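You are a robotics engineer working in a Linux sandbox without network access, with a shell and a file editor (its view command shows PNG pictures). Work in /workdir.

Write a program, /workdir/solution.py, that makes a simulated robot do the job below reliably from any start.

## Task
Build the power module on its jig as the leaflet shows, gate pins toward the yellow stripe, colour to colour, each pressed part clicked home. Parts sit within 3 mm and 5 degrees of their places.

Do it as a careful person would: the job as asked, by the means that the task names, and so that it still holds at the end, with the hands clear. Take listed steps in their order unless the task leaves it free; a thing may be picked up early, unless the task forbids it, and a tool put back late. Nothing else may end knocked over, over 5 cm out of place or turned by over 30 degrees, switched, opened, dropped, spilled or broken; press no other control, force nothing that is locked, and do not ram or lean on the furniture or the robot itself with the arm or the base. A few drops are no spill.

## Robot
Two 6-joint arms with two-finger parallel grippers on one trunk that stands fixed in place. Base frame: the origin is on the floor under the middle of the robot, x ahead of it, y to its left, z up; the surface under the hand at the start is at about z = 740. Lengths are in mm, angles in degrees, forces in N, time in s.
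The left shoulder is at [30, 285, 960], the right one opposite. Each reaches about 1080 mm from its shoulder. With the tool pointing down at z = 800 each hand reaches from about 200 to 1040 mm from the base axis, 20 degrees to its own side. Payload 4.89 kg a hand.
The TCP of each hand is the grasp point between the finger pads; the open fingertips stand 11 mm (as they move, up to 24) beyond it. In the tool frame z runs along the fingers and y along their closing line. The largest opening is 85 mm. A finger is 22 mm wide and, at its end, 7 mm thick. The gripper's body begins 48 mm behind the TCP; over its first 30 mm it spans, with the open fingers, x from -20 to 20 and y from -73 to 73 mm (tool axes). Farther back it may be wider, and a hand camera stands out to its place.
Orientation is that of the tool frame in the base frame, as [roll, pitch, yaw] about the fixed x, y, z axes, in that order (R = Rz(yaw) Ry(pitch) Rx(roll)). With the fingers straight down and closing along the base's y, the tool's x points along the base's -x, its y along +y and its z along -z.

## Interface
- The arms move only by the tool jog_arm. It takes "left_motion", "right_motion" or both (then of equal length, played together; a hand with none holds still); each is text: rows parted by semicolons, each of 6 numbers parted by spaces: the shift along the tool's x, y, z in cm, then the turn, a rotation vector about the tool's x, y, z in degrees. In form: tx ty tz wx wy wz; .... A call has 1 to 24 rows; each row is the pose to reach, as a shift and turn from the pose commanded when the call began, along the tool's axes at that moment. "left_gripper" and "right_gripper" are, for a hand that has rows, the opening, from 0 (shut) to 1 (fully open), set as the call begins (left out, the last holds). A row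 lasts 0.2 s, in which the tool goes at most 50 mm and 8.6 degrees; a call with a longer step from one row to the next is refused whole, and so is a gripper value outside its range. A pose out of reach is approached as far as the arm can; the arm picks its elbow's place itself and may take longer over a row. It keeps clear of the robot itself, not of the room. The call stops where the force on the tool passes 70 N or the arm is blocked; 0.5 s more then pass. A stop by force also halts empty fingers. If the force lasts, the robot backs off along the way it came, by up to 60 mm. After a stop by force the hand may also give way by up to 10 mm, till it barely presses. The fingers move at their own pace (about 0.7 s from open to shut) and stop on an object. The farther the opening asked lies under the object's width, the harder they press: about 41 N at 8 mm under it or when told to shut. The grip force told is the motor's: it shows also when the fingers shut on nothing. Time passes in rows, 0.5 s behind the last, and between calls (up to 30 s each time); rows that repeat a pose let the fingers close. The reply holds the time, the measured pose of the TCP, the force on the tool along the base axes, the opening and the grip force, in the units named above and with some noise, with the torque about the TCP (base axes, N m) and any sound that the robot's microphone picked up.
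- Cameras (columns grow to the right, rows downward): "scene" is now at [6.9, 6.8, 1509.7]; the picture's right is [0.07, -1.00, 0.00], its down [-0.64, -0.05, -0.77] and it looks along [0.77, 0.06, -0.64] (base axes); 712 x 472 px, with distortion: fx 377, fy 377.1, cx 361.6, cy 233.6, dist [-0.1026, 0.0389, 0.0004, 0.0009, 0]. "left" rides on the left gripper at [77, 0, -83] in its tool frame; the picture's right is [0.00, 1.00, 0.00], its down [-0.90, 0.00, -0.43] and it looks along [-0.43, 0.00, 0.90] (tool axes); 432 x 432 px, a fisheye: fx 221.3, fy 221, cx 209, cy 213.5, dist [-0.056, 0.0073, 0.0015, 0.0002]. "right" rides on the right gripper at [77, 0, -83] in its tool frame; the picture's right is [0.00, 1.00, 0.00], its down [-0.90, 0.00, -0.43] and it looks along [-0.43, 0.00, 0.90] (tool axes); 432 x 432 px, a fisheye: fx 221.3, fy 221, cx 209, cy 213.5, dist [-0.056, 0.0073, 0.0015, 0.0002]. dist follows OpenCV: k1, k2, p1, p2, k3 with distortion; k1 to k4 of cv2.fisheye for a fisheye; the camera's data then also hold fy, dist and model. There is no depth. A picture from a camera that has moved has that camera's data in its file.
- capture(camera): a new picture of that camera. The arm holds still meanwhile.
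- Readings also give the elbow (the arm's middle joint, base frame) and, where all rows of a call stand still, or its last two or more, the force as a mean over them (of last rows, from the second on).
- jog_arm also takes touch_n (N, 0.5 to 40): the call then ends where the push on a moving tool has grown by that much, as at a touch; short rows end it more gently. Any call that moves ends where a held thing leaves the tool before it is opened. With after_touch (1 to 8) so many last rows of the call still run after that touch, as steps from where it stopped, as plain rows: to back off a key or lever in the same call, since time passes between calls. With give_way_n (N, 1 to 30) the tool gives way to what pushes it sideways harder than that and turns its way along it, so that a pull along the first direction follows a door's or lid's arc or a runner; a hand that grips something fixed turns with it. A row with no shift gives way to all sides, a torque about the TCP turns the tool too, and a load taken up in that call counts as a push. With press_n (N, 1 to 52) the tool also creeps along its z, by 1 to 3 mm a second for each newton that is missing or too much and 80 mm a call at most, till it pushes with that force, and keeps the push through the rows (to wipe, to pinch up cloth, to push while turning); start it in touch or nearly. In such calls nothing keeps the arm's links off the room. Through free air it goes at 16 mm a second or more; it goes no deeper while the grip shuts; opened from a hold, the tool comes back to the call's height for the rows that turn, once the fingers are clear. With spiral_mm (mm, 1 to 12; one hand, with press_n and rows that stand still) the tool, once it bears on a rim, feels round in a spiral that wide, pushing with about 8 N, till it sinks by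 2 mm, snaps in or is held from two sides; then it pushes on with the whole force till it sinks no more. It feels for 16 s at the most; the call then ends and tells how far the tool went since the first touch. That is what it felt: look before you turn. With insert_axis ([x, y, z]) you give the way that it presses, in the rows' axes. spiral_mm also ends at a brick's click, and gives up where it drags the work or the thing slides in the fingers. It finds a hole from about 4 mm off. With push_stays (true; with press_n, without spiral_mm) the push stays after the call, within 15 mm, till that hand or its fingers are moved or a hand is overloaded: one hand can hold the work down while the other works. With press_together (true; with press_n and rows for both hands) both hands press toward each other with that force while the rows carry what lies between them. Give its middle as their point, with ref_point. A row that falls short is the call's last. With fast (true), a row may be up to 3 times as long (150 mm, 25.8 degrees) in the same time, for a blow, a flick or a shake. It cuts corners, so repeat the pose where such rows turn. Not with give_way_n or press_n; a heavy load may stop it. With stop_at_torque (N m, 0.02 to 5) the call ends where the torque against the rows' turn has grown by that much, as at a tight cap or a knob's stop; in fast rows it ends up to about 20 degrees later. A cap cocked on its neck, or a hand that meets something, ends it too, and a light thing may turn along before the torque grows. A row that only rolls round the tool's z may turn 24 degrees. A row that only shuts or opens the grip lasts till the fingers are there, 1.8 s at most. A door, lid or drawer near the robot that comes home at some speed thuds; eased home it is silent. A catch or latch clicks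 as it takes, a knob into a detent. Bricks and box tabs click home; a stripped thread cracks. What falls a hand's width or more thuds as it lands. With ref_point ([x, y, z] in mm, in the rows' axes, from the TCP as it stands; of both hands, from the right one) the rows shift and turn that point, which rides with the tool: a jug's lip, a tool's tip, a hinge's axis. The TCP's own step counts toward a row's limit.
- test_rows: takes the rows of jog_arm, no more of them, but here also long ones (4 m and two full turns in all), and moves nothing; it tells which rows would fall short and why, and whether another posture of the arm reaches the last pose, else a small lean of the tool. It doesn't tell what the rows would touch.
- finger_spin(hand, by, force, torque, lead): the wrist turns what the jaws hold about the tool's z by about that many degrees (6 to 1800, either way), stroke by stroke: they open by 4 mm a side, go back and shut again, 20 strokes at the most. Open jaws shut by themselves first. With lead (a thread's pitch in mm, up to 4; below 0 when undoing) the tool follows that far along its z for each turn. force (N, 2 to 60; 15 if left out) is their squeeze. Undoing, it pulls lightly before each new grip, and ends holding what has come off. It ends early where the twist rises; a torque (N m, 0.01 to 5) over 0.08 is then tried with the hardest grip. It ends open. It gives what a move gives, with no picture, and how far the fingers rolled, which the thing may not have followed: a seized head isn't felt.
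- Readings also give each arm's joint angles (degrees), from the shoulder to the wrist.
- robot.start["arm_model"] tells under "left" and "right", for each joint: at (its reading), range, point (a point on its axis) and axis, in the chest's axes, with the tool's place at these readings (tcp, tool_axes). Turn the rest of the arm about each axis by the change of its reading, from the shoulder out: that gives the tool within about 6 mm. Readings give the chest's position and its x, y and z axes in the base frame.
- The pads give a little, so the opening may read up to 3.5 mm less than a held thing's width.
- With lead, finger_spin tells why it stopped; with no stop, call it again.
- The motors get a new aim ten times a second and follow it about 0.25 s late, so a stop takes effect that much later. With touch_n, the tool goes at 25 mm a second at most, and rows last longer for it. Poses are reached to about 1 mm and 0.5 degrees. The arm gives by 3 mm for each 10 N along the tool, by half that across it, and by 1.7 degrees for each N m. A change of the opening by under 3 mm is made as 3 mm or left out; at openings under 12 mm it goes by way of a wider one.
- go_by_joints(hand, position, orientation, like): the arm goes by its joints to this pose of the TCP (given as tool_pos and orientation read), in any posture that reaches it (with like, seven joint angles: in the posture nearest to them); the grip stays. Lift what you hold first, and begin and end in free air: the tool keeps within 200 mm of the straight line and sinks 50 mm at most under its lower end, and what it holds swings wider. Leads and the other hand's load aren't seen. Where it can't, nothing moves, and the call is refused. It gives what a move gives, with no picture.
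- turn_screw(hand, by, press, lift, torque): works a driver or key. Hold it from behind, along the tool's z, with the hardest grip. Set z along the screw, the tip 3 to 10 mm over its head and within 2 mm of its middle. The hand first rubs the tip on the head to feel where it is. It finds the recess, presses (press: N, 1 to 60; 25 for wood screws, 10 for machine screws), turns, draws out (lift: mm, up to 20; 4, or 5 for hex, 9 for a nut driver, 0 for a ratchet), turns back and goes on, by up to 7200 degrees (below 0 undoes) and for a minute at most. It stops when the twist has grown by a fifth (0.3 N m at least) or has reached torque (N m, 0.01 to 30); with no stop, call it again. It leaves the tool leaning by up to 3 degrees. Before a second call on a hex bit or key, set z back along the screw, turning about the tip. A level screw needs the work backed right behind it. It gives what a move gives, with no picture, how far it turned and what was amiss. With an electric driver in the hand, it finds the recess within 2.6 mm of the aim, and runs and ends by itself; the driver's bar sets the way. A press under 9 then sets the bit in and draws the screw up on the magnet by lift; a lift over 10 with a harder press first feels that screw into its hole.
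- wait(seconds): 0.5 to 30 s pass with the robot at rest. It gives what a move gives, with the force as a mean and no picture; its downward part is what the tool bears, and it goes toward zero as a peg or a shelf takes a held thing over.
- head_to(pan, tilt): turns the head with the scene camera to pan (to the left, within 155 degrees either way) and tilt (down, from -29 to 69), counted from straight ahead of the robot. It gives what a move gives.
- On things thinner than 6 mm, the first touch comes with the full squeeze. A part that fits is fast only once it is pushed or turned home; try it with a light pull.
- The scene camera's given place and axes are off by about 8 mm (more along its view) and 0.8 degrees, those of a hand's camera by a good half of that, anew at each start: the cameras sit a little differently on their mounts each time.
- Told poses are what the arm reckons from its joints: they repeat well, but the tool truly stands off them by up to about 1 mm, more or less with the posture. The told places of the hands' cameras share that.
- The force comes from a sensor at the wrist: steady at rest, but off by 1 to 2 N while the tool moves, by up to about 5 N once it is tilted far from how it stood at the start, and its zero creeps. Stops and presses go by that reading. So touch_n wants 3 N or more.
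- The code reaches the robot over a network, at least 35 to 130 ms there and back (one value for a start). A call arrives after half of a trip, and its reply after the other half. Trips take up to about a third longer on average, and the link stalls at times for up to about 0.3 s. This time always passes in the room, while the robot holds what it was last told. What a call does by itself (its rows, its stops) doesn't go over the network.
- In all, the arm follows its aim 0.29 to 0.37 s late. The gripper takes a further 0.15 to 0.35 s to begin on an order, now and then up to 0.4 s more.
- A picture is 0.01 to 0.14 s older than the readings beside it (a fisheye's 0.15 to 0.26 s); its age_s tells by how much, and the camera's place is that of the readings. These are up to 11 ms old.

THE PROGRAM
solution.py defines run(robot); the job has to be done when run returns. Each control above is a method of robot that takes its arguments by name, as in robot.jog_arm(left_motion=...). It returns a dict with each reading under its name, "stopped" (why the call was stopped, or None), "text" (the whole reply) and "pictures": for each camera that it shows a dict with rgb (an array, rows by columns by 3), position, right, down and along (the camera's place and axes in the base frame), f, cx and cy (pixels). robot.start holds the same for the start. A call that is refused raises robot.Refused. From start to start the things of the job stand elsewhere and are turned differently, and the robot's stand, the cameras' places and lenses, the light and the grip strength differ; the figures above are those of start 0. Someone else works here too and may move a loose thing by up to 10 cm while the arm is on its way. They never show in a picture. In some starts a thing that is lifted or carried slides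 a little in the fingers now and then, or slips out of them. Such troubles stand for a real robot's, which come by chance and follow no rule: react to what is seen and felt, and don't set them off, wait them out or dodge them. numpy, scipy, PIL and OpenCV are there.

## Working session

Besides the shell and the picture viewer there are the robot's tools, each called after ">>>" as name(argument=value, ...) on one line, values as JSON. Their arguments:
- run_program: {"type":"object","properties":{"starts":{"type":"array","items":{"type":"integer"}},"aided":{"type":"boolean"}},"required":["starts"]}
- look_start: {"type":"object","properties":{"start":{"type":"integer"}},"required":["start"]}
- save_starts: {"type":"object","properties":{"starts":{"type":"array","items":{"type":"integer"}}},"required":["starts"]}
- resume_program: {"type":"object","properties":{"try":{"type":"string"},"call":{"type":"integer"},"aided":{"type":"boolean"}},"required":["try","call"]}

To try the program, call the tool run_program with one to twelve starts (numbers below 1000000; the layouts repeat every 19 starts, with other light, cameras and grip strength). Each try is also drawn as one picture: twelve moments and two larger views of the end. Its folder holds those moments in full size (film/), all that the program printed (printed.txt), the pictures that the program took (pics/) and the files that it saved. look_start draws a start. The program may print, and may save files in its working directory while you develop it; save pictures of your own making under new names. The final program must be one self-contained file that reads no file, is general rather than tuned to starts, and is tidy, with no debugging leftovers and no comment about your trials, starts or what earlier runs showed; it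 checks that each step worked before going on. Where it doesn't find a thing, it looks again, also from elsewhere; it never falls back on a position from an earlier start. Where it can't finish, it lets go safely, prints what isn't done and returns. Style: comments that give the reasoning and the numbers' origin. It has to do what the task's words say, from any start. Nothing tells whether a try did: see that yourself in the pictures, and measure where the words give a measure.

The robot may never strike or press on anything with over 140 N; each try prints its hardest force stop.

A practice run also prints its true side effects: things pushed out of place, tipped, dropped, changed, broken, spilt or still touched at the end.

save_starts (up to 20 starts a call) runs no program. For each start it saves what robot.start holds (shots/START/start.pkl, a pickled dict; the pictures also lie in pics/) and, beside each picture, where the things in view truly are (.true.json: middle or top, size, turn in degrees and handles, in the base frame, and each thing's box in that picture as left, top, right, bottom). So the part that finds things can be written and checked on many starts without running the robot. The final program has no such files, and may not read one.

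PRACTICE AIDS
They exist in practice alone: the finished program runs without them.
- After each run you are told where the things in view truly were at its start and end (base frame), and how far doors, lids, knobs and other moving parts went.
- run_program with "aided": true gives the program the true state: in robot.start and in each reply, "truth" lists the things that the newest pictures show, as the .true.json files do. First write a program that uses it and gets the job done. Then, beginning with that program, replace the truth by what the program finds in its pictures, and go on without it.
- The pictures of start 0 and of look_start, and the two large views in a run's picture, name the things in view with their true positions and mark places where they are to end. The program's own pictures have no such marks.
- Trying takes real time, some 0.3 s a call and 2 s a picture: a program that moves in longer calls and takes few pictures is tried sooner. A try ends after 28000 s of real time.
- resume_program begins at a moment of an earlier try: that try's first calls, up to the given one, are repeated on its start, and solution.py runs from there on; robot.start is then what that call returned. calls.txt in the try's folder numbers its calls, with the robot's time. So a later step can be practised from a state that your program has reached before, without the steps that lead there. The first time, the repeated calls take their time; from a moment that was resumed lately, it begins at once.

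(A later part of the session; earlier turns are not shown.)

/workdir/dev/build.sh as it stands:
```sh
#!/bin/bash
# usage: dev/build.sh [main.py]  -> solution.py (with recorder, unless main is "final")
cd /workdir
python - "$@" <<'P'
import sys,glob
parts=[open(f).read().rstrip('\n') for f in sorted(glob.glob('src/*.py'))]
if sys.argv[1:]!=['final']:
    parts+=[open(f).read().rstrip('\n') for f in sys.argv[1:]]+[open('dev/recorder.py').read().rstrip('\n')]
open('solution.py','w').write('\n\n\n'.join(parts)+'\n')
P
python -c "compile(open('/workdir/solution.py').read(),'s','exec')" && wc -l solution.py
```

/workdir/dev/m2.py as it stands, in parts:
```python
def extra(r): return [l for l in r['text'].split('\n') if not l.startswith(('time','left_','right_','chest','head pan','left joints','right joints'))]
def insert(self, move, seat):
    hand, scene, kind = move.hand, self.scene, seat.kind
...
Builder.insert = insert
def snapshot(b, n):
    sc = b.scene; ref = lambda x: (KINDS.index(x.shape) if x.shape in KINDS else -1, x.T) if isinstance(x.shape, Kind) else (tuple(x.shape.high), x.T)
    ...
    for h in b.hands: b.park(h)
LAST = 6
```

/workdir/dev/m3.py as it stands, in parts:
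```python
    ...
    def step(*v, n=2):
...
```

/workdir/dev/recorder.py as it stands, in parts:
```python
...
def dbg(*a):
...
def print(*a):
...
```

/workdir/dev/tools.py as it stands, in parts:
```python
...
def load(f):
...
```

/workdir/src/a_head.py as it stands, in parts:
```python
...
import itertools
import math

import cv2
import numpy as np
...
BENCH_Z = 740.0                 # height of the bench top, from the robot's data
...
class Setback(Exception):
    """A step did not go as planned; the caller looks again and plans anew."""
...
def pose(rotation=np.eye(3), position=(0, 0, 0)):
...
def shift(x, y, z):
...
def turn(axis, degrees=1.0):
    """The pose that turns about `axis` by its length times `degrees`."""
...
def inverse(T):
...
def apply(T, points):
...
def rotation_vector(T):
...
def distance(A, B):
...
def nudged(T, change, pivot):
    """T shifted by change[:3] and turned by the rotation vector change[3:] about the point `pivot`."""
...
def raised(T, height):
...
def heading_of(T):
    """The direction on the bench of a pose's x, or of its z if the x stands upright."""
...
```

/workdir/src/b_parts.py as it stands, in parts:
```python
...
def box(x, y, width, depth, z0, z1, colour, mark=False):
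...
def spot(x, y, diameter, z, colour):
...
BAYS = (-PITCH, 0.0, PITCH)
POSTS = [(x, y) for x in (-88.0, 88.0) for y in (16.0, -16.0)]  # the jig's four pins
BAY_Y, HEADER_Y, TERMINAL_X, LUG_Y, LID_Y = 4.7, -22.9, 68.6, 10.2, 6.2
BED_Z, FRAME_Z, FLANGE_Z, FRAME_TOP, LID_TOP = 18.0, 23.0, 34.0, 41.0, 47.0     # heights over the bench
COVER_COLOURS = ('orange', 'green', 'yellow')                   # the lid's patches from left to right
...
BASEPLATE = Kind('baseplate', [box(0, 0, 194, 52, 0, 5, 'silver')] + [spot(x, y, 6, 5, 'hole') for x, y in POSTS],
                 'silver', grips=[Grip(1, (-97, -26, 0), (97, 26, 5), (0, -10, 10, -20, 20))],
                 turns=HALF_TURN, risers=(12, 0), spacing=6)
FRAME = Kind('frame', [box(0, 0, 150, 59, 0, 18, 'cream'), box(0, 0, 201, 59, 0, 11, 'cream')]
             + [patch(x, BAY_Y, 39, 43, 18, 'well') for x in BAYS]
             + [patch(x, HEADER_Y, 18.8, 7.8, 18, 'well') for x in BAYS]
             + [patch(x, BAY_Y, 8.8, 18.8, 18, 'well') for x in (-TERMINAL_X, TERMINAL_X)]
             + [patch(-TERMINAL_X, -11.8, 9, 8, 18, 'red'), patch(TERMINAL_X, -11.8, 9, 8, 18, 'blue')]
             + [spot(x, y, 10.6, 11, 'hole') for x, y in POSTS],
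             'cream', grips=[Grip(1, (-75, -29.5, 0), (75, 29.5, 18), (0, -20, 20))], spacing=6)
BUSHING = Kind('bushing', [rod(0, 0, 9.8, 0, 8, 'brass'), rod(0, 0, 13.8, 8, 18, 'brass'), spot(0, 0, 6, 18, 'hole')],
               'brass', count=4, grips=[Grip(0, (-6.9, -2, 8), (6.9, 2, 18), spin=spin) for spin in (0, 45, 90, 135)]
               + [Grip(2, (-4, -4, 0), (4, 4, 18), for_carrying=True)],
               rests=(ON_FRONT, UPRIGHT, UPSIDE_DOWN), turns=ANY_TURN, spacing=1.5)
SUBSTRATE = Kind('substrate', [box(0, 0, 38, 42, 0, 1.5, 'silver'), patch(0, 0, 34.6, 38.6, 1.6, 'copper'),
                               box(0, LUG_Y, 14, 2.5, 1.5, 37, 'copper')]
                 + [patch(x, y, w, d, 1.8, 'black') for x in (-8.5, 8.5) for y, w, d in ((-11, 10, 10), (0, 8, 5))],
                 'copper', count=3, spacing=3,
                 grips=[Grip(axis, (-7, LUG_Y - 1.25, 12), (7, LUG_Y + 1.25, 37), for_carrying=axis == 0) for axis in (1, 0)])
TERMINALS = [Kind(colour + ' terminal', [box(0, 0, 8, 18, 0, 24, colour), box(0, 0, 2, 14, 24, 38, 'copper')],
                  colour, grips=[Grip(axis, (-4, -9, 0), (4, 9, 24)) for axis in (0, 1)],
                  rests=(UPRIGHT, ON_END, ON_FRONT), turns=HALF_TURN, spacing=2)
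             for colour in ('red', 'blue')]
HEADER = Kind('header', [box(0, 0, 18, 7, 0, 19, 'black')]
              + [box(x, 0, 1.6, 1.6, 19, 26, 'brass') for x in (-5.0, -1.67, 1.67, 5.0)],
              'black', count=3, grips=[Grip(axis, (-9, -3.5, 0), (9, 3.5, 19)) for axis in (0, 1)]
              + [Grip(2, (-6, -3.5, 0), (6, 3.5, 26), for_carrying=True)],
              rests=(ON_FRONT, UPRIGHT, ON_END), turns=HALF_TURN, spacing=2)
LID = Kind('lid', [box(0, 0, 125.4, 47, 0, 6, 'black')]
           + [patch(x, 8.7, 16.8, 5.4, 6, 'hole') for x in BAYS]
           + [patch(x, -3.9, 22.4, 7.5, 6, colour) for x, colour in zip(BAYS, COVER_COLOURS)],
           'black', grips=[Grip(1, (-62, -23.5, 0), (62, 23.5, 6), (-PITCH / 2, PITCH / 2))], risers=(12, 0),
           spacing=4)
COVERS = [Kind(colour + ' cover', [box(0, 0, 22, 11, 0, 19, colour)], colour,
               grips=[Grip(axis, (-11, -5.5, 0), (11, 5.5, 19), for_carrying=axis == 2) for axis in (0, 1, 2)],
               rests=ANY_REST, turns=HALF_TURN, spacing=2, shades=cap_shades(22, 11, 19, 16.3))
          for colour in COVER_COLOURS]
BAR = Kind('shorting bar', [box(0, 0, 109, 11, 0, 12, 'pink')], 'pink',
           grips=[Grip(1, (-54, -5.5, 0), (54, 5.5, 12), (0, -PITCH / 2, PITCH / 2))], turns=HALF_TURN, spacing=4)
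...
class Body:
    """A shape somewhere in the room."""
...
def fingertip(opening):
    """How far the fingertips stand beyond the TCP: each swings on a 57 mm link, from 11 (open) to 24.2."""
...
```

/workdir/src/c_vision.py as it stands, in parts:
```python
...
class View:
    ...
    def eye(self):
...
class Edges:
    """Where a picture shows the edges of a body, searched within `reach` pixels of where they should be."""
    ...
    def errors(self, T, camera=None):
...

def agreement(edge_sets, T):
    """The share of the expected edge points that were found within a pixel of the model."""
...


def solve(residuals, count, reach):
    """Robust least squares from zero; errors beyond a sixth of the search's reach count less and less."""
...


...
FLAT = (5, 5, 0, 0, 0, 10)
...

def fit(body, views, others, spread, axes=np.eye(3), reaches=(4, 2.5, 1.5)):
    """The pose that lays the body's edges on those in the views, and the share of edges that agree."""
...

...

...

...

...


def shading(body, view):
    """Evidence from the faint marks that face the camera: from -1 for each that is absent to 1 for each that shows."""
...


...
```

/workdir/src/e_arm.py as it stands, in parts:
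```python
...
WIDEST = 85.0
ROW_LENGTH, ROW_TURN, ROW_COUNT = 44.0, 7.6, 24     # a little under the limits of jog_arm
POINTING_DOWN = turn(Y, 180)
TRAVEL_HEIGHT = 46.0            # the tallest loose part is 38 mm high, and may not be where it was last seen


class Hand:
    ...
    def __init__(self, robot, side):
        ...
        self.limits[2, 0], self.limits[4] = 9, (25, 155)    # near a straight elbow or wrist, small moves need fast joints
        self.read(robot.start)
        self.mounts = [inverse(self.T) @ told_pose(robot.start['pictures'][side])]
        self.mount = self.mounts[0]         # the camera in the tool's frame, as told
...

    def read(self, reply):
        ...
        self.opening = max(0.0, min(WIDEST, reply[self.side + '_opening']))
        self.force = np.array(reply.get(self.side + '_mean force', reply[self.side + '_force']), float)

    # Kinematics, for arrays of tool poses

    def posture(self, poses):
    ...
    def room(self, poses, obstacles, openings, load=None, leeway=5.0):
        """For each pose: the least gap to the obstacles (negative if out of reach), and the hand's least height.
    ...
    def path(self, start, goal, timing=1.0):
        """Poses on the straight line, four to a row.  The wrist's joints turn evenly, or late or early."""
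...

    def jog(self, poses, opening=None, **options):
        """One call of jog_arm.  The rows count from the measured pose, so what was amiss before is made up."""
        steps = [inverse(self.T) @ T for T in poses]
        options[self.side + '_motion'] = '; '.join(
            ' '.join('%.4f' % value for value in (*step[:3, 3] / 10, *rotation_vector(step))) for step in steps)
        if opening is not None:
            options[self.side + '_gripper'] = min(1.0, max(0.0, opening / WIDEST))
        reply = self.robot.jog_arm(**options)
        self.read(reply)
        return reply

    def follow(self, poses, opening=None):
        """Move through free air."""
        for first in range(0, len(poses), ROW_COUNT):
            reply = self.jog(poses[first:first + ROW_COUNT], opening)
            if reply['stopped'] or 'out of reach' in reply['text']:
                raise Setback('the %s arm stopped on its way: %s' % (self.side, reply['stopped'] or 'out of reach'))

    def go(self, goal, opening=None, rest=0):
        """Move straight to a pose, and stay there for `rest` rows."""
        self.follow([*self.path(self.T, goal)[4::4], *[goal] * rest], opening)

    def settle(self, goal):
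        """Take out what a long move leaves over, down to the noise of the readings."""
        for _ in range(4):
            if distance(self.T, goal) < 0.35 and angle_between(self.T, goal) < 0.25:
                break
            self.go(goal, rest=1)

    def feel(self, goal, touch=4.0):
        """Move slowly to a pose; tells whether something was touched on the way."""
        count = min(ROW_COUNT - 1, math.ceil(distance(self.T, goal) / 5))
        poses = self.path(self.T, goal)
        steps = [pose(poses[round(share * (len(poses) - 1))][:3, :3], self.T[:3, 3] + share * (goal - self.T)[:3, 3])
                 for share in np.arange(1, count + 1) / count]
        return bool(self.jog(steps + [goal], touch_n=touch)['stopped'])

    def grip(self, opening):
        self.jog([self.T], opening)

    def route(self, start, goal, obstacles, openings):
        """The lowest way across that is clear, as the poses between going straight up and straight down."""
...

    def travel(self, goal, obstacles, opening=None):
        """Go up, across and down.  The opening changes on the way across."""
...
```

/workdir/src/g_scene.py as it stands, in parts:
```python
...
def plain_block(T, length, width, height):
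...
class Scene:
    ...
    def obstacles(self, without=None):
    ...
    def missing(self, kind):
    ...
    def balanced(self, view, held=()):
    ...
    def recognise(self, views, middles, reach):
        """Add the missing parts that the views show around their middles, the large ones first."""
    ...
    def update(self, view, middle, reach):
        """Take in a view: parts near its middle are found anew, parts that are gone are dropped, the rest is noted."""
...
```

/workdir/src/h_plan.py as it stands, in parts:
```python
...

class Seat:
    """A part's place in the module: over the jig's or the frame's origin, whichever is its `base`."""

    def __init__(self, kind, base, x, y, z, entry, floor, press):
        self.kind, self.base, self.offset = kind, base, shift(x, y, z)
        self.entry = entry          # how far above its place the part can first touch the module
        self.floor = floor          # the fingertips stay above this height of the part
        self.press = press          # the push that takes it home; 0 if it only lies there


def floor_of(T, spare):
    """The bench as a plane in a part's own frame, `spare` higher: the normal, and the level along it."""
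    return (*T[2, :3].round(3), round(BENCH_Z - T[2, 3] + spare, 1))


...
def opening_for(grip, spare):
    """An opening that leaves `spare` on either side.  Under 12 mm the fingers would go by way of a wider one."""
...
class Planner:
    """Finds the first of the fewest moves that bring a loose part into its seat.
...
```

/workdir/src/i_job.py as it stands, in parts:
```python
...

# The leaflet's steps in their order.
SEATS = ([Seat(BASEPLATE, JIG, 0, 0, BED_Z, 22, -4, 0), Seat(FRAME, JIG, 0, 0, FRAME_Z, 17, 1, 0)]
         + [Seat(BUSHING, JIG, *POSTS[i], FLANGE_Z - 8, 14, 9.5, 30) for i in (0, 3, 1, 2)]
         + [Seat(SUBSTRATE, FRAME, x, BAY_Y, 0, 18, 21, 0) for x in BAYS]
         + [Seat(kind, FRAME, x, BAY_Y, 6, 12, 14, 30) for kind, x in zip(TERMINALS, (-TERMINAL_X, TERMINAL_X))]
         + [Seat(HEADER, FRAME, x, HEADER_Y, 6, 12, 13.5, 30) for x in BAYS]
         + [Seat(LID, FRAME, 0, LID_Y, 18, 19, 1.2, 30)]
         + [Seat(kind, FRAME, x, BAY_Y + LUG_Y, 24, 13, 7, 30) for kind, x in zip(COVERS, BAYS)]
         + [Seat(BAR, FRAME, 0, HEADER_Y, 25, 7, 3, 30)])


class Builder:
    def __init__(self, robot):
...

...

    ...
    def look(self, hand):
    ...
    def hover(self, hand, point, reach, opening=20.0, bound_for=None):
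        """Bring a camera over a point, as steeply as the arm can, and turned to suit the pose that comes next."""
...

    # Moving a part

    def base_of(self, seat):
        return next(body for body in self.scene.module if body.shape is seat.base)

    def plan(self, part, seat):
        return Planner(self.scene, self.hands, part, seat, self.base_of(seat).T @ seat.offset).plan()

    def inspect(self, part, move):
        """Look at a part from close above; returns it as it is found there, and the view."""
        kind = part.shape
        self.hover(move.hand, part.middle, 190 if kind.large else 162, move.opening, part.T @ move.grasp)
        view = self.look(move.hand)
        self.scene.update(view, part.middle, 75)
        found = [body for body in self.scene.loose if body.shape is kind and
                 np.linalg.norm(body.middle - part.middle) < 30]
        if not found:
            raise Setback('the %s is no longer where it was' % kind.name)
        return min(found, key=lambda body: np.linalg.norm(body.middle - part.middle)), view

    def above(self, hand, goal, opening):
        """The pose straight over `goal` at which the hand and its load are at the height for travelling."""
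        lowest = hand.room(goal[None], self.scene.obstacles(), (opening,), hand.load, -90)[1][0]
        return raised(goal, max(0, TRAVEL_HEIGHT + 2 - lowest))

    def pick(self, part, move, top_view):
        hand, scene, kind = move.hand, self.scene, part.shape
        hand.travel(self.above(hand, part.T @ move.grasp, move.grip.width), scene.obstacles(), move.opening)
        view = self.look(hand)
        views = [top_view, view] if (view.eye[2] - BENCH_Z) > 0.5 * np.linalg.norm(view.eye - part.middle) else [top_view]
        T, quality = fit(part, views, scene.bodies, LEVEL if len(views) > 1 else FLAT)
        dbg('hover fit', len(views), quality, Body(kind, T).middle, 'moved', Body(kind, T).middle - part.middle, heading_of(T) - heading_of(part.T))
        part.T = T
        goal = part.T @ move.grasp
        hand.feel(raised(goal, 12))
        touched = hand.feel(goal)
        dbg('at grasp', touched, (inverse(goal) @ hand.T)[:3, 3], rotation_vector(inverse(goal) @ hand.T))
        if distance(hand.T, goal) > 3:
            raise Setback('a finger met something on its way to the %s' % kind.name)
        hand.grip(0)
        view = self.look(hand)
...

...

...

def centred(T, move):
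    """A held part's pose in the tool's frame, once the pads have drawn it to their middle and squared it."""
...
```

```bash
cd /workdir; python - <<'E'
import re
def sub(f,a,b):
    s=open(f).read(); assert s.count(a)==1,(f,a,s.count(a)); open(f,'w').write(s.replace(a,b))
f='src/e_arm.py'
sub(f,"""        self.read(robot.start)
""","""        self.clicks = 0                     # how many have been heard while this hand moved
        self.read(robot.start)
        self.aim = self.T                   # the commanded pose, from which the rows of a call count
""")
sub(f,"""        self.force = np.array(reply.get(self.side + '_mean force', reply[self.side + '_force']), float)
""","""        self.force = np.array(reply.get(self.side + '_mean force', reply[self.side + '_force']), float)
        self.clicks += len(re.findall('snap|click', str(reply.get('heard', ''))))
        if reply.get('heard'): dbg('heard', reply['heard'])
""")
s=open(f).read()
a=s.index("    def jog(self"); b=s.index("    def route(")
s=s[:a]+'''    def jog(self, poses, opening=None, **options):
        """One call of jog_arm."""
        steps = [inverse(self.aim) @ T for T in poses]
        options[self.side + '_motion'] = '; '.join(
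            ' '.join('%.4f' % value for value in (*step[:3, 3] / 10, *rotation_vector(step))) for step in steps)
        if opening is not None:
            options[self.side + '_gripper'] = min(1.0, max(0.0, opening / WIDEST))
        reply = self.robot.jog_arm(**options)
        self.read(reply)
        # The commanded pose is not told.  The arm stops up to half a millimetre beside it, anew at each move, so
        # only a third of what is amiss is taken over; all of it after a stop or a press, which reset that pose.
        amiss = inverse(poses[-1]) @ self.T
        share = 1 if reply['stopped'] or 'press_n' in options or distance(poses[-1], self.T) > 2.5 else 1 / 3
        self.aim = poses[-1] @ shift(*share * amiss[:3, 3]) @ turn(rotation_vector(amiss), share)
        if self.load and 'left the tool' in str(reply['stopped']):
            raise Setback('the %s slipped out of the fingers' % self.load.shape.name)
        return reply

    def follow(self, poses, opening=None):
        """Move through free air."""
        for first in range(0, len(poses), ROW_COUNT):
            reply = self.jog(poses[first:first + ROW_COUNT], opening)
            if reply['stopped'] or 'out of reach' in reply['text']:
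                raise Setback('the %s arm stopped on its way: %s' % (self.side, reply['stopped'] or 'out of reach'))

    def go(self, goal, opening=None, rest=0):
        """Move straight to a pose, and stay there for `rest` rows."""
        self.follow([*self.path(self.aim, goal)[4::4], *[goal] * rest], opening)

    def feel(self, goal, pace=5.0):
        """Move to a nearby pose by `pace` mm a row; tells whether something was touched on the way."""
        start, count = self.aim, math.ceil(distance(self.aim, goal) / pace + 1e-6)
        change = np.r_[goal[:3, 3] - start[:3, 3], rotation_vector(goal @ inverse(start))]
        poses = [nudged(start, change * min(1, row / count), start[:3, 3]) for row in range(1, count + 2)]
        return any(self.jog(poses[first:first + ROW_COUNT], touch_n=TOUCH)['stopped']
                   for first in range(0, len(poses), ROW_COUNT))

    def grip(self, opening):
        self.jog([self.aim], opening)

'''+s[b:]
s=s.replace("POINTING_DOWN = turn(Y, 180)\n","POINTING_DOWN = turn(Y, 180)\nTOUCH = 3.5                     # the force sensor is off by up to 2 N while the tool moves\n")
open(f,'w').write(s)
sub('src/a_head.py',"import math\n","import math\nimport re\n")
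f='src/c_vision.py'
s=open(f).read()
a=s.index("def fit(body"); b=s.index("def shading(")
s=s[:a]+'''def fit(body, views, others, spread, axes=np.eye(3), reaches=(4, 2.5, 1.5), riders=()):
    """The pose that lays the edges of a body, and of the `riders` fixed to it, on those in the views.

    Also returns the share of the edges that agree.
    """
    spread, group = np.array(spread, float), [body, *riders]
    free, change = spread > 0, np.zeros(6)
    others = [b for b in others if b not in group]

    def motion(step):
        total = change.copy()
        total[free] += step
        return nudged(np.eye(4), np.r_[axes @ total[:3], axes @ total[3:]], body.middle)

    for reach in reaches:
        moved = [Body(b.shape, motion(0) @ b.T) for b in group]
        edge_sets = [(Edges(view, now, moved + others, reach), b.T) for view in views for b, now in zip(group, moved)]

        def residuals(step):
            M = motion(step)        # straying by the whole spread weighs like one edge point 0.3 pixels off
            return np.concatenate([edges.residuals(M @ T) for edges, T in edge_sets]
                                  + [0.3 * (change[free] + step) / spread[free]])

        if free.any():
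            change[free] += solve(residuals, free.sum(), reach)
    M = motion(0)
    found = sum(np.sum((edges.weights > 0) & (np.abs(edges.errors(M @ T)) < 1)) for edges, T in edge_sets)
    return M @ body.T, found / max(8, sum(edges.expected for edges, _ in edge_sets))


'''+s[b:]
a=s.index("def agreement("); b=s.index("def solve(")
s=s[:a]+s[b:]
open(f,'w').write(s)
f='src/b_parts.py'
sub(f,"18.0, 23.0, 34.0, 41.0, 47.0","18.0, 21.0, 31.0, 39.0, 45.0")
sub(f,"box(0, 0, 201, 59, 0, 11, 'cream')","box(0, 0, 201, 59, 0, 10, 'cream')")
sub(f,"spot(x, y, 10.6, 11, 'hole')","spot(x, y, 10.6, 10, 'hole')")
f='src/h_plan.py'
s=open(f).read()
a=s.index("class Seat:"); b=s.index("def floor_of(")
s=s[:a]+'''class Seat:
    """A part's place in the module, in the jig's frame."""

    def __init__(self, kind, x, y, z, entry, slack, floor, presses=()):
        self.kind, self.offset = kind, shift(x, y, z)
        self.entry = entry          # how far above its place the part can first touch the module
        self.slack = slack          # a part that has sunk to this height is in
        self.floor = floor          # the fingertips stay above this height of the part
        self.presses = presses      # the points of the part at which it is pressed home


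'''+s[b:]
open(f,'w').write(s)
E
grep -n "agreement" src/*.py dev/*.py | head
```

```text
(no output)
```

```bash
cd /workdir; python - <<'E'
f='src/i_job.py'
s=open(f).read()
a=s.index("# The leaflet's steps"); b=s.index("class Builder:")
s=s[:a]+'''# The leaflet's steps in their order.
SEATS = ([Seat(BASEPLATE, 0, 0, BED_Z, 22, 3, -4), Seat(FRAME, 0, 0, FRAME_Z, 19, 1.2, 1)]
         + [Seat(BUSHING, *POSTS[i], FLANGE_Z - 8, 17, 4.5, 11, [(0, 0, 18)]) for i in (0, 3, 1, 2)]
         + [Seat(SUBSTRATE, x, BAY_Y, 23, 16, 3, 19) for x in BAYS]
         + [Seat(kind, x, BAY_Y, 27, 12, 8, 14, [(0, 0, 38)]) for kind, x in zip(TERMINALS, (-TERMINAL_X, TERMINAL_X))]
         + [Seat(HEADER, x, HEADER_Y, 27, 12, 8, 13.5, [(0, 0, 19)]) for x in BAYS]
         + [Seat(LID, 0, LID_Y, FRAME_TOP, 21, 9, 1.2, [(0, -8, 6)])]
         + [Seat(kind, x, BAY_Y + LUG_Y, LID_TOP, 15, 10, 7, [(0, 0, 19)]) for kind, x in zip(COVERS, BAYS)]
         + [Seat(BAR, 0, HEADER_Y, 46, 8, 4.5, 3, [(0, 0, 12)])])


'''+s[b:]
a=s.index("    # Moving a part"); b=s.index("def centred(")
s=s[:a]+'''    # Moving a part

    def plan(self, part, seat):
        return Planner(self.scene, self.hands, part, seat, self.scene.module[0].T @ seat.offset).plan()

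    def inspect(self, part, move):
        """Look at a part from close above; returns it as it is found there, and the view."""
        kind = part.shape
        self.hover(move.hand, part.middle, 190 if kind.large else 162, move.opening, part.T @ move.grasp)
        view = self.look(move.hand)
        self.scene.update(view, part.middle, 75)
        found = [body for body in self.scene.loose if body.shape is kind and
                 np.linalg.norm(body.middle - part.middle) < 30]
        if not found:
            raise Setback('the %s is no longer where it was' % kind.name)
        return min(found, key=lambda body: np.linalg.norm(body.middle - part.middle)), view

    def above(self, hand, goal, opening):
        """The pose straight over `goal` at which the hand and its load are at the height for travelling."""
        lowest = hand.room(goal[None], self.scene.obstacles(), (opening,), hand.load, -90)[1][0]
        return raised(goal, max(0, TRAVEL_HEIGHT + 2 - lowest))

    def pick(self, part, move, top_view):
        hand, scene, kind = move.hand, self.scene, part.shape
        hand.travel(self.above(hand, part.T @ move.grasp, move.grip.width), scene.obstacles(), move.opening)
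        view = self.look(hand)
        views = [top_view, view] if (view.eye[2] - BENCH_Z) > 0.5 * np.linalg.norm(view.eye - part.middle) else [top_view]
        T, quality = fit(part, views, scene.bodies, FLAT)
        dbg('hover fit', len(views), quality, Body(kind, T).middle, 'moved', Body(kind, T).middle - part.middle, heading_of(T) - heading_of(part.T))
        part.T = T
        goal = part.T @ move.grasp
        touched = hand.feel(raised(goal, 12)) or hand.feel(goal, 2.5)
        dbg('at grasp', touched, (inverse(goal) @ hand.T)[:3, 3], rotation_vector(inverse(goal) @ hand.T))
        if distance(hand.T, goal) > 3:
            raise Setback('a finger met something on its way to the %s' % kind.name)
        hand.grip(0)
        view = self.look(hand)
        if not move.grip.width - 4.5 < hand.opening < move.grip.width + 1.5:
            hand.grip(move.opening)
            raise Setback('the fingers did not close on the %s as they should' % kind.name)
        hand.load = Body(kind, centred(inverse(hand.T) @ part.T, move))
        self.in_hand(hand, view, 'gripped')
        scene.loose.remove(part)
        if part.T[2, 3] > BENCH_Z + 8 and kind.large:
            scene.props.append(plain_block(raised(part.T, BENCH_Z - part.T[2, 3]), *(kind.high - kind.low)[:2], 12))

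    def in_hand(self, hand, view, tag):
        held = Body(hand.load.shape, hand.T @ hand.load.T)
        T, quality = fit(held, [view], self.scene.bodies, (3, 3, 0, 0, 0, 3 * held.shape.large), hand.T[:3, :3])
        T2, q2 = fit(held, [view], self.scene.bodies, (3, 0, 3, 0, 6, 0), hand.T[:3, :3])
        rel = lambda T: (apply(inverse(hand.T) @ T, held.shape.middle) - hand.load.middle, rotation_vector(inverse(hand.T) @ T @ inverse(hand.load.T)))
        dbg(tag, 'o', hand.opening, 'q', quality, *rel(T), 'q', q2, *rel(T2))
        return inverse(hand.T) @ T

    def set_down(self, move):
        hand, scene = move.hand, self.scene
        goal = move.target @ inverse(hand.load.T)
        hand.travel(self.above(hand, goal, hand.opening), scene.obstacles())
        touched = hand.feel(raised(goal, 7)) or hand.feel(raised(goal, -3), 1.2)
        dbg('set down', touched, hand.T[2, 3] - goal[2, 3], hand.force)
        part, hand.load = Body(hand.load.shape, move.target), None
        hand.grip(opening_for(move.grip, 3))
        scene.loose.append(part)

    def locate_module(self, views, held=()):
        module = self.scene.module
        T, quality = fit(module[0], views, [*self.scene.bodies, *held], FLAT, riders=[b for b in module[1:] if b.shape.large])
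        change = T @ inverse(module[0].T)
        dbg('module', quality, T[:3, 3] - module[0].T[:3, 3], heading_of(T) - heading_of(module[0].T))
        for body in module:
            body.T = change @ body.T
        return change

    def insert(self, move, seat):
        hand, scene, kind = move.hand, self.scene, seat.kind
        hand.travel(raised(move.target, seat.entry + 5) @ inverse(hand.load.T), scene.obstacles())
        view = self.look(hand)
        seen = self.in_hand(hand, view, 'over')
        if kind.large:
            hand.load.T = seen
        target = self.locate_module([view], [Body(kind, hand.T @ hand.load.T)]) @ move.target
        goal = target @ inverse(hand.load.T)

        def state(tag):
            P = inverse(target) @ hand.T @ hand.load.T
            dbg('  ', tag, P[:3, 3], rotation_vector(P), 'F', hand.force, 'o', hand.opening)
            return P[2, 3]

        bias = shift(*BIAS(kind), 0)
        hand.go(raised(bias @ goal, seat.entry + 2))
        hand.feel(raised(bias @ goal, -8), 1.5)
        if state('feel') > seat.slack:
            self.in_hand(hand, self.look(hand), 'stuck')
            reply = hand.jog([hand.aim] * 3, press_n=9, spiral_mm=3)
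            state('spiral ' + ' | '.join(extra(reply)))
            hand.jog([hand.aim] * 5, press_n=9)
            state('after')
        self.in_hand(hand, self.look(hand), 'in')
        part, hand.load = Body(kind, target), None
        hand.grip(opening_for(move.grip, 2.5))
        scene.module.append(part)
        hand.go(raised(hand.aim, 30), rest=1)
        self.measure(part, [self.look(hand)], 'released')
        for point in seat.presses:
            self.press(hand, part, point, move)
        self.hover(hand, part.middle, 175 + 30 * kind.large)
        self.measure(part, [self.look(hand)], 'RESULT')

    def measure(self, part, views, tag):
        self.locate_module(views)
        T, quality = fit(part, views, self.scene.bodies, (3, 3, 5, 0, 0, 3))
        P = inverse(part.T) @ T
        dbg(tag, part.shape.name, quality, P[:3, 3], rotation_vector(P))

    def press(self, hand, part, point, move):
        opening = 0 if part.shape is not HEADER else 4.5 if move.grip.width < 10 else 14.5
        goal = pose(hand.T[:3, :3], apply(part.T, np.array(point, float))) @ shift(0, 0, -fingertip(opening))
        for force in (18, 28, 38, 50):
            hand.go(raised(hand.aim, max(0, goal[2, 3] + 22 - hand.T[2, 3])))
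            hand.go(raised(goal, 22), opening, rest=4)
            hand.feel(raised(goal, -8), 2.5)
            before, clicks = hand.T[2, 3] - goal[2, 3], hand.clicks
            hand.jog([hand.aim] * 6, press_n=force)
            dbg('   press', force, before, hand.T[2, 3] - goal[2, 3], hand.force, hand.opening)
            hand.go(raised(hand.aim, 25))
            if hand.clicks > clicks:
                break

    def recover(self):
        for hand in self.hands:
            if hand.load:
                hand.load = None
                hand.grip(hand.opening + 6)
            hand.go(raised(hand.aim, max(0, BENCH_Z + 110 - hand.T[2, 3])))

    def search(self):
        for hand, shot in self.sweep():
            view = self.scene.balanced(hand.view(*shot))
            self.scene.recognise([view], [view.eye], 200)

    def fit_part(self, seat):
        for _ in range(10):
            try:
                if self.scene.missing(seat.kind):
                    self.search()
                parts = [body for body in self.scene.loose if body.shape is seat.kind]
                part, move = next((part, move) for part in sorted(parts, key=lambda body: -body.T[2, 2].round())
                                  for move in [self.plan(part, seat)] if move)
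                hand = None
                while hand is not move.hand:
                    hand = move.hand
                    part, view = self.inspect(part, move)
                    move = self.plan(part, seat)
                self.pick(part, move, view)
                if move.final:
                    return self.insert(move, seat)
                self.set_down(move)
            except Setback as setback:
                print(setback)
                self.recover()
        raise Setback('gave up')


'''+s[b:]
open(f,'w').write(s)
s=open('dev/m2.py').read()
a=s.index("def insert("); b=s.index("def snapshot(")
s=s[:a]+"def BIAS(kind): return (0, 0)\n"+s[b:]
s=s.replace("LAST = 6","LAST = 19")
open('dev/m2.py','w').write(s)
E
dev/build.sh dev/m2.py
```

```text
1608 solution.py
```

>>> run_program(starts=[4,2])

```text
start 4: the program ran to its end; ended at 1164 s after 695 calls; force stops 0; side effects: none; picture: runs/012_start4/film.png
truly, at the start (base frame, mm): module baseplate middle [903.0, 242.0, 754.0], turned -96.0 degrees; case frame middle [776.0, 243.0, 749.0], turned -64.0 degrees; die substrate middle [654.0, 203.0, 758.0], turned 173.0 degrees; die substrate middle [739.0, 417.0, 758.0], turned 170.0 degrees; die substrate middle [682.0, -105.0, 758.0], turned -44.0 degrees; corner bushing middle [757.0, -134.0, 747.0], turned -12.0 degrees; corner bushing middle [656.0, 80.0, 747.0], turned 61.0 degrees; corner bushing middle [889.0, 11.0, 747.0], turned 62.0 degrees; corner bushing middle [873.0, 119.0, 747.0], turned 84.0 degrees; gate pin header middle [770.0, -261.0, 743.0], turned 85.0 degrees; gate pin header middle [658.0, -470.0, 743.0], turned 27.0 degrees; gate pin header middle [744.0, -92.0, 743.0], turned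 168.0 degrees; red supply terminal middle [842.0, -247.0, 759.0], turned -116.0 degrees; blue supply terminal middle [762.0, -301.0, 759.0], turned -76.0 degrees; module lid middle [937.0, -335.0, 755.0], turned -66.0 degrees; orange lug cover middle [931.0, -475.0, 745.0], turned 97.0 degrees
truly, at the end (base frame, mm): module baseplate middle [820.0, -50.0, 760.0], turned 90.0 degrees; case frame middle [821.0, -50.0, 770.0], turned -90.0 degrees; die substrate middle [825.0, -92.0, 781.0], turned -90.0 degrees; die substrate middle [825.0, -8.0, 781.0], turned -90.0 degrees; die substrate middle [825.0, -50.0, 781.0], turned -90.0 degrees; corner bushing middle [804.0, -138.0, 772.0], turned 30.0 degrees; corner bushing middle [837.0, 38.0, 772.0], turned -18.0 degrees; corner bushing middle [836.0, -138.0, 772.0], turned -60.0 degrees; corner bushing middle [805.0, 38.0, 772.0], turned 7.0 degrees; gate pin header middle [760.0, -232.0, 743.0], turned 30.0 degrees; gate pin header middle [712.0, -329.0, 753.0], turned -150.0 degrees; gate pin header middle [766.0, -5.0, 763.0], turned -90.0 degrees; red supply terminal middle [825.0, 18.0, 788.0], turned 90.0 degrees; blue supply terminal middle [825.0, -118.0, 788.0], turned 90.0 degrees; module lid middle [937.0, -335.0, 755.0], turned -66.0 degrees; orange lug cover middle [931.0, -475.0, 745.0], turned 97.0 degrees
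missing []
the header is no longer where it was
the header is no longer where it was
the header is no longer where it was
the header is no longer where it was
CRASH Traceback (most recent call last):
  File "solution.py", line 1604, in run
    try: _inner(_REC)
         ~~~~~~^^^^^^
  File "solution.py", line 1570, in run
    b.fit_part(seat)
    ~~~~~~~~~~^^^^^^
  File "solution.py", line 1534, in fit_part
    part, move = next((part, move) for part in sorted(parts, key=lambda body: -body.T[2, 2].round())
                 ~~~~^^^^^^^^^^^^^^^^^^^^^^^^^^^^^^^^^^^^^^^^^^^^^^^^^^^^^^^^^^^^^^^^^^^^^^^^^^^^^^^
                      for move in [self.plan(part, seat)] if move)
                      ^^^^^^^^^^^^^^^^^^^^^^^^^^^^^^^^^^^^^^^^^^^^
StopIteration

start 2: the program ran to its end; ended at 1112 s after 670 calls; force stops 0; side effects: none; picture: runs/012_start2/film.png
truly, at the start (base frame, mm): module baseplate middle [944.0, 327.0, 754.0], turned -119.0 degrees; case frame middle [807.0, 311.0, 749.0], turned 84.0 degrees; die substrate middle [703.0, 429.0, 758.0], turned -159.0 degrees; die substrate middle [744.0, 160.0, 758.0], turned -17.0 degrees; die substrate middle [689.0, 22.0, 758.0], turned 97.0 degrees; corner bushing middle [678.0, 290.0, 747.0], turned -63.0 degrees; corner bushing middle [707.0, -56.0, 747.0], turned 149.0 degrees; corner bushing middle [742.0, -154.0, 747.0], turned -112.0 degrees; corner bushing middle [747.0, -47.0, 747.0], turned 94.0 degrees; gate pin header middle [869.0, -497.0, 743.0], turned -51.0 degrees; gate pin header middle [713.0, -309.0, 743.0], turned 79.0 degrees; gate pin header middle [822.0, -328.0, 743.0], turned 47.0 degrees; red supply terminal middle [798.0, -133.0, 759.0], turned -94.0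 degrees; blue supply terminal middle [666.0, -203.0, 759.0], turned -109.0 degrees; module lid middle [916.0, -257.0, 755.0], turned -102.0 degrees; orange lug cover middle [650.0, -413.0, 745.0], turned 136.0 degrees
truly, at the end (base frame, mm): case frame middle [820.0, 1.0, 770.0], turned -90.0 degrees; die substrate middle [825.0, 42.0, 781.0], turned -90.0 degrees; die substrate middle [825.0, -42.0, 781.0], turned -90.0 degrees; die substrate middle [825.0, 0.0, 781.0], turned -90.0 degrees; corner bushing middle [836.0, 88.0, 772.0], turned 149.0 degrees; corner bushing middle [804.0, 89.0, 772.0], turned 97.0 degrees; corner bushing middle [836.0, -88.0, 772.0], turned -55.0 degrees; gate pin header middle [869.0, -497.0, 743.0], turned -51.0 degrees; gate pin header middle [724.0, -268.0, 753.0], turned 30.0 degrees; gate pin header middle [760.0, -328.0, 753.0], turned -150.0 degrees; red supply terminal middle [825.0, 69.0, 788.0], turned -89.0 degrees; blue supply terminal middle [825.0, -67.0, 788.0], turned 90.0 degrees; module lid middle [916.0, -257.0, 755.0], turned -102.0 degrees; orange lug cover middle [650.0, -413.0, 745.0], turned 136.0 degrees; green lug cover middle [790.0, -226.0, 745.0], turned -24.0 degrees; yellow lug cover middle [912.0, 38.0, 745.0], turned 17.0 degrees
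missing []
the header is no longer where it was
the header is no longer where it was
the header is no longer where it was
the header is no longer where it was
the header is no longer where it was
the header is no longer where it was
the header is no longer where it was
the header is no longer where it was
CRASH Traceback (most recent call last):
  File "solution.py", line 1604, in run
    try: _inner(_REC)
         ~~~~~~^^^^^^
  File "solution.py", line 1570, in run
    b.fit_part(seat)
    ~~~~~~~~~~^^^^^^
  File "solution.py", line 1548, in fit_part
    raise Setback('gave up')
<run_path>.Setback: gave up
```

```bash
cd /workdir; grep -v -e '  rival' -e ' plan ' -e 'at grasp F' -e 'hover fit' -e 'stray' runs/012_start4/dbg.txt | cut -d' ' -f1,3- | sed 's/  */ /g; s/\[ /[/g; s/ \]/]/g; s/-0\. /0 /g; s/-0\.\]/0]/g' | cut -c1-170 | head -150
```

```text
[38 cal right [1.8 -0.8 -2.34] [-0.21 0.25 0.02] [820.13 -50.07 740.] slips [0.27 0.13 0.21]
[56 cal left [-2.76 -0.98 -6.21] [-0.07 0.12 -0.13] [820.03 -50.64 740.] slips [0.13 0.19 0.21]
[56 PRINT missing []
[56 ===== 0 baseplate
[65 gripped o 52.0 q 0.69 [-0.85 -0.84 0.] [0. 0. 0.12] q 0.99 [-0.2 0 1.67] [0 -0.02 0.]
[70 over o 52.0 q 0.4 [-1.05 -0.88 0] [0 0 1.02] q 0.92 [-0.36 0. 5.92] [0. -0.57 0.]
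[70 module 0.88 [-0.38 0.43 0.] 0.04
[72 feel [-0.44 -0.13 23.74] [0.19 0.36 -0.08] F [-0.8 0.7 -3.2] o 52.0
[73 stuck o 52.0 q 0.38 [-0.03 -0.01 0] [0 0 0.07] q 0.74 [1.36 0 2.29] [0. -4.54 0]
[74 spiral the left tool went since the first touch: [1.2, 0.1, -9.7] | stopped in row 3 (left hand): it sank and bears again, or is held from two sides; the commanded po
[75 after [-0.25 0.97 12.24] [0.1 0.45 -1.28] F [-0.9 0.48 3.41] o 52.0
[76 in o 52.0 q 0.49 [-1.24 2.59 0.] [0. 0 -0.63] q 0.71 [1.44 0. 1.97] [0. -8.59 0]
[79 module 0.67 [0.97 0.19 0.] -0.59
[79 released baseplate 0.55 [-0.13 -0.14 1.14] [0. 0. -0.16]
[81 module 0.65 [-0.31 0.76 0.] 0.39
[81 RESULT baseplate 0.72 [-3.2 -0.46 5.92] [0. 0. 0.71]
[81 ===== 1 frame
[90 gripped o 58.8 q 0.85 [-0.71 0.65 0] [0. 0. -0.31] q 0.9 [-0.61 0 0.19] [0 0.18 0.]
[94 over o 58.8 q 0.93 [-0.32 0.29 0.] [0. 0 -0.14] q 0.88 [-0.34 0 0.1] [0 0.14 0]
[94 module 0.84 [-0.54 -1.3 0.] 0.23
[96 feel [-0.44 0.22 13.8] [0.2 0.21 -0.05] F [-0.1 0.5 -0.8] o 58.8
[97 stuck o 58.8 q 0.97 [0.01 -0.01 0] [0 0 0.03] q 0.98 [0.02 0. -0.07] [0 0.08 0]
[98 spiral the left tool went since the first touch: [-0.1, -0.9, -5.2] | stopped in row 3 (left hand): it sank and bears again, or is held from two sides; the commanded 
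[99 after [0.16 0.38 6.5] [0.1 1.61 -0.05] F [-0.37 0.37 6.28] o 58.8
[100 in o 58.8 q 0.5 [0.44 0.12 0.] [0. 0. -0.43] q 0.92 [0.19 0. -0.24] [0. -2.59 0.]
[103 module 0.57 [-0.73 -0.62 0.] 0.79
[103 released frame 0.61 [-0.17 0.49 2.78] [0. 0. -0.09]
[105 module 0.55 [1.03 0.33 0.] -0.74
[105 RESULT frame 0.57 [-1.55 -0.14 3.36] [0. 0. 0.39]
[105 ===== 2 bushing
[115 gripped o 14.0 q 0.75 [-0.81 -0.58 0.] [0. 0 0] q 0.5 [-0.96 0 -0.51] [0. 0.95 0]
[120 set down True -0.12 [0.9 0.2 0.4]
[132 gripped o 13.2 q 0.83 [-0.08 0.15 0.] [0 0. 0] q 0.29 [-0.37 0 -0.39] [0 1.15 0]
[136 over o 13.2 q 0.66 [-0.03 0.2 0.] [0 0 0] q 0.71 [-2.95 0 4.12] [0 1.26 0.]
[136 module 0.41 [0.67 -0.45 0.] -0.33
[138 feel [-0.29 0.01 15.91] [-0.15 0 0.2] F [-0.2 0.2 1.2] o 13.2
[139 stuck o 13.2 q 0.65 [-0.04 0.2 0.] [0. 0 0] q 0.67 [-3.57 0. 4.68] [0. -0.17 0]
[140 heard snap
[140 spiral the left tool went since the first touch: [-1.2, 0.3, -15.3] | heard: snap | stopped in row 3 (left hand): it sank and bears again, or is held from two sides;
[141 after [-1.38 0.5 0.01] [-0.15 0.3 0.2] F [-2.28 1.55 7.95] o 13.2
[142 in o 13.2 q 0.7 [-0.33 0.16 0.] [0. 0 0.] q 0.68 [2.92 0 -3.11] [0 5.43 0.]
[145 module 0.83 [-0.77 0.61 0.] 0.44
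[145 released bushing 0.87 [-0.13 0.05 -0.32] [0. 0. 1.07]
[149 press 18 0.02 -0.08 [-4.29 1.81 15.25] 0.0
[154 press 28 0.02 0.02 [-6.72 2.85 21.71] 0.0
[159 press 38 0.22 0.12 [-8.36 3.91 27.36] 0.0
[164 press 50 0.22 0.12 [-9.31 3.93 32.5] 0.0
[168 module 0.85 [0.65 0.63 0.] -0.18
[168 RESULT bushing 0.88 [-0.5 -0.02 7.37] [0. 0. -0.38]
[168 ===== 3 bushing
[177 gripped o 17.6 q 0.64 [-0.26 -1. 0] [0 0 0] q 0.54 [-0.64 0. 0.43] [0 -0.34 0]
[182 set down True 1.58 [0.5 -0.2 0.5]
[193 gripped o 14.0 q 0.28 [1.06 -3.35 0] [0. 0 0.] q 0.0 [0. 0. 0] [0. 0. 0.]
[198 set down True 0.04 [0.8 -0.1 0.5]
[209 gripped o 14.0 q 0.41 [0.79 -0.81 0] [0. 0 0.] q 0.51 [0.24 0 0.17] [0. -1.98 0.]
[214 set down True -0.05 [-0.6 0.2 0.9]
[225 gripped o 14.0 q 0.52 [-0.26 -1.03 0] [0. 0 0.] q 0.38 [2.29 0. -3.06] [0. 1.85 0.]
[230 set down True 0.12 [-2.7 -2. 2.2]
[242 gripped o 14.0 q 0.51 [1.69 0.44 0] [0. 0. 0.] q 0.59 [-2.97 0 4.37] [0. -1.54 0.]
[246 over o 14.0 q 0.51 [0.37 -0.09 0] [0 0 0] q 0.51 [-0.4 0 1.19] [0. -0.21 0]
[246 module 0.9 [-0.86 0.25 0.] -0.2
[248 feel [0.25 -0.21 1.69] [-0.01 0.1 -0.06] F [0.2 -0.3 1.1] o 14.0
[249 in o 14.0 q 0.22 [0.64 -0.09 0] [0 0 0] q 0.34 [-0.25 0 -0.52] [0. -9.97 0]
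[252 module 0.87 [0.26 0.04 0.] -0.03
[252 released bushing 0.88 [0.06 -0.67 -0.14] [0. 0. 0.11]
[256 press 18 1.32 1.12 [-3.26 -1.04 15.16] 0.0
[261 heard snap
[261 press 28 1.42 0.32 [-5.94 -2.09 21.44] 0.0
[264 module 0.93 [0.15 -0.03 0.] 0.1
[264 RESULT bushing 0.85 [0.02 -0.04 9.29] [0. 0. 0.11]
[264 ===== 4 bushing
[275 gripped o 14.0 q 0.39 [0.4 0.29 0.] [0 0 0.] q 0.2 [1.82 0 1.36] [0 18.72 0.]
[280 set down True 0.27 [0.6 -0.9 -0.6]
[291 gripped o 14.0 q 0.61 [0.7 0.23 0] [0 0. 0.] q 0.77 [-1.88 0. 3.12] [0 -2. 0.]
[295 over o 14.0 q 0.73 [0.48 0.23 0] [0 0 0.] q 0.77 [-1.7 0 3.36] [0. 2.4 0]
[295 module 0.89 [-0.02 -0.74 0.] 0.2
[297 feel [0.14 -0.04 1.78] [0.11 0.1 -0.03] F [-0.4 0.9 0.4] o 14.0
[298 in o 14.0 q 0.65 [0.45 0.21 0.] [0. 0. 0] q 0.67 [-0.22 0 1.42] [0. 1.91 0]
[301 module 0.89 [0.12 0.17 0.] -0.03
[301 released bushing 0.87 [0.05 0.3 0.15] [0. 0. 0.15]
[305 heard snap
[305 press 18 1.22 0.12 [-4.34 1.94 14.55] 0.0
[308 module 0.89 [0.06 -0.91 0.] -0.02
[308 RESULT bushing 0.88 [-0.01 -0.1 7.21] [0. 0. -0.17]
[308 ===== 5 bushing
[318 gripped o 14.0 q 0.2 [1.46 -0.6 0.] [0. 0. 0] q 0.76 [-5.45 0. 6.8] [0. -1.24 0]
[323 set down True 0.01 [1.4 -0.1 -2.1]
[334 gripped o 13.6 q 0.3 [1.38 -0.61 0] [0. 0. 0.] q 0.24 [-0.23 0. -1.11] [0. -9.86 0]
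[338 over o 13.6 q 0.41 [0.01 -0.15 0] [0. 0 0.] q 0.48 [-0.76 0. 0.75] [0. -1.92 0]
[338 module 0.86 [-0.33 1.61 0.] -0.23
[340 feel [0.45 0.11 1.69] [-0.04 -0.1 0.16] F [-0.7 -0.5 1.7] o 13.6
[341 in o 13.6 q 0.27 [0.21 -0.19 0] [0. 0. 0] q 0.36 [10.82 0. -12.58] [0 4.32 0.]
[344 module 0.88 [0.48 -0.15 0.] 0.01
[344 released bushing 0.83 [-0.05 -0.38 -0.3] [0. 0. -0.4]
[348 heard snap
[348 press 18 1.32 0.22 [-4.18 -1.37 14.58] 0.0
[351 module 0.9 [-0.18 -0.39 0.] 0.03
[351 RESULT bushing 0.85 [-0.04 0 8.22] [0. 0. -0.03]
[351 ===== 6 substrate
[360 gripped o 2.8 q 0.95 [-1.88 -0.05 0.] [0 0. 0] q 0.63 [-1.57 0. 2.41] [0 -0.78 0.]
[364 over o 2.8 q 0.89 [-0.63 0.06 0.] [0 0. 0.] q 0.9 [-1.12 0 1.37] [0 -1.15 0]
[364 module 0.95 [-0.2 0.06 0.] 0.18
[366 feel [0.37 0.28 -0.1] [-0.2 -0.06 -0.07] F [-0.2 0.3 1.3] o 2.8
[367 in o 2.8 q 0.0 [0 0. 0.] [0. 0 0] q 0.0 [0 0. 0.] [0. 0 0]
[370 module 0.89 [0.44 -0.06 0.] -0.03
[370 released substrate 0.68 [-1.5 0.21 -3.57] [0. 0. 1.91]
[372 module 0.91 [-0.26 0.18 0.] -0.02
[372 RESULT substrate 0.0 [0. 0. 0] [0. 0. 0.]
[372 ===== 7 substrate
[381 gripped o 2.8 q 0.86 [-1.17 -0.26 0.] [0 0. 0.] q 0.83 [0.15 0. -0.09] [0 1.48 0]
[385 over o 2.8 q 0.87 [-0.38 -0.22 0] [0. 0 0] q 0.88 [-1.44 0. 3.24] [0. -3.21 0.]
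[385 module 0.98 [-0.16 0.84 0.] -0.17
[387 feel [-0.02 0.04 0.04] [-0.2 -0.1 -0.15] F [0. -0.3 1.2] o 2.8
[388 in o 2.8 q 0.0 [0 0 0.] [0 0 0.] q 0.0 [0 0 0.] [0 0 0.]
[391 module 0.97 [0.09 -0.19 0.] -0.01
[391 released substrate 0.39 [-1.71 0.18 1.29] [0. 0. 0.03]
[394 module 0.94 [-0.05 0 0.] -0.04
[394 RESULT substrate 0.0 [0. 0. 0] [0. 0. 0]
[394 ===== 8 substrate
[402 gripped o 2.8 q 0.83 [0.13 0.01 0.] [0 0. 0.] q 0.68 [0.29 0. 0.49] [0 -1.92 0.]
[407 over o 2.8 q 0.79 [0.18 0.08 0.] [0. 0 0] q 0.78 [-0.3 0. 1.57] [0 -1.89 0]
[407 module 0.98 [0.12 -0.17 0.] 0.03
[409 feel [0.34 -0.12 -0.08] [0 -0.02 -0.03] F [-0.6 0. 1.2] o 2.8
[410 in o 2.8 q 0.0 [0. 0 0.] [0. 0. 0.] q 0.0 [0. 0 0.] [0. 0. 0.]
[413 module 0.95 [0.08 -0.15 0.] 0.01
[413 released substrate 0.36 [-1.37 0.27 -0.15] [0. 0. -1.01]
[415 module 0.96 [0.01 0.36 0.] -0.0
[415 RESULT substrate 0.0 [0. 0. 0.] [0. 0. 0.]
[415 ===== 9 red terminal
[423 gripped o 18.0 q 0.24 [-0.14 1.28 0.] [0 0. 0] q 0.15 [-0.03 0 0.39] [0. -1. 0]
[428 over o 18.0 q 0.4 [-0.05 0.65 0.] [0. 0 0.] q 0.34 [-5.5 0. 0.92] [0 -12.17 0]
[428 module 0.98 [-0.31 0.11 0.] 0.02
[430 feel [0.12 0.19 11.51] [0.1 0.06 -0.17] F [-0.2 -1. 1.2] o 18.0
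[431 stuck o 18.0 q 0.36 [-0.06 0.2 0.] [0. 0 0.] q 0.42 [-5.62 0. 1.04] [0 -12.25 0]
[432 spiral the right tool went since the first touch: [-0.6, -0.2, -8.1] | stopped in row 3 (right hand): it sank and bears again, or is held from two sides; the command
[433 after [0.62 -0.07 3.01] [0.2 0.06 0.43] F [-1.49 -1.37 7.5] o 18.0
[434 in o 18.0 q 0.3 [0.01 -0.01 0.] [0. 0 0.] q 0.62 [-10.04 0. 6.93] [0 -9.44 0]
[437 module 0.95 [-0.11 0.12 0.] -0.09
[437 released red terminal 0.73 [-1.42 0.13 0.61] [0. 0. 0.3]
[441 press 18 3.42 2.92 [0.01 -0.58 14.96] 0.0
[446 heard snap
[446 press 28 3.42 1.72 [-3.27 -1.92 20.67] 0.0
[449 module 0.99 [-0.43 -0.33 0.] -0.1
[449 RESULT red terminal 1.0 [0.61 -0.24 0.83] [0. 0. 0.33]
[449 ===== 10 blue terminal
[459 gripped o 18.0 q 0.27 [0.56 0.81 0] [0. 0. 0.] q 0.44 [-1.23 0 1.33] [0 -1.23 0.]
[464 over o 18.0 q 0.22 [-0.19 0.34 0.] [0. 0 0] q 0.2 [-0.27 0 -0.38] [0 -4.54 0.]
[464 module 0.97 [0.66 0. 0.] 0.07
[466 feel [-0.26 0.27 10.69] [0.1 0.04 0.15] F [-0.1 -0.1 1.2] o 18.0
[467 stuck o 18.0 q 0.29 [1.01 -0.23 0] [0. 0. 0.] q 0.37 [-1.27 0 0.72] [0 -5.04 0.]
```

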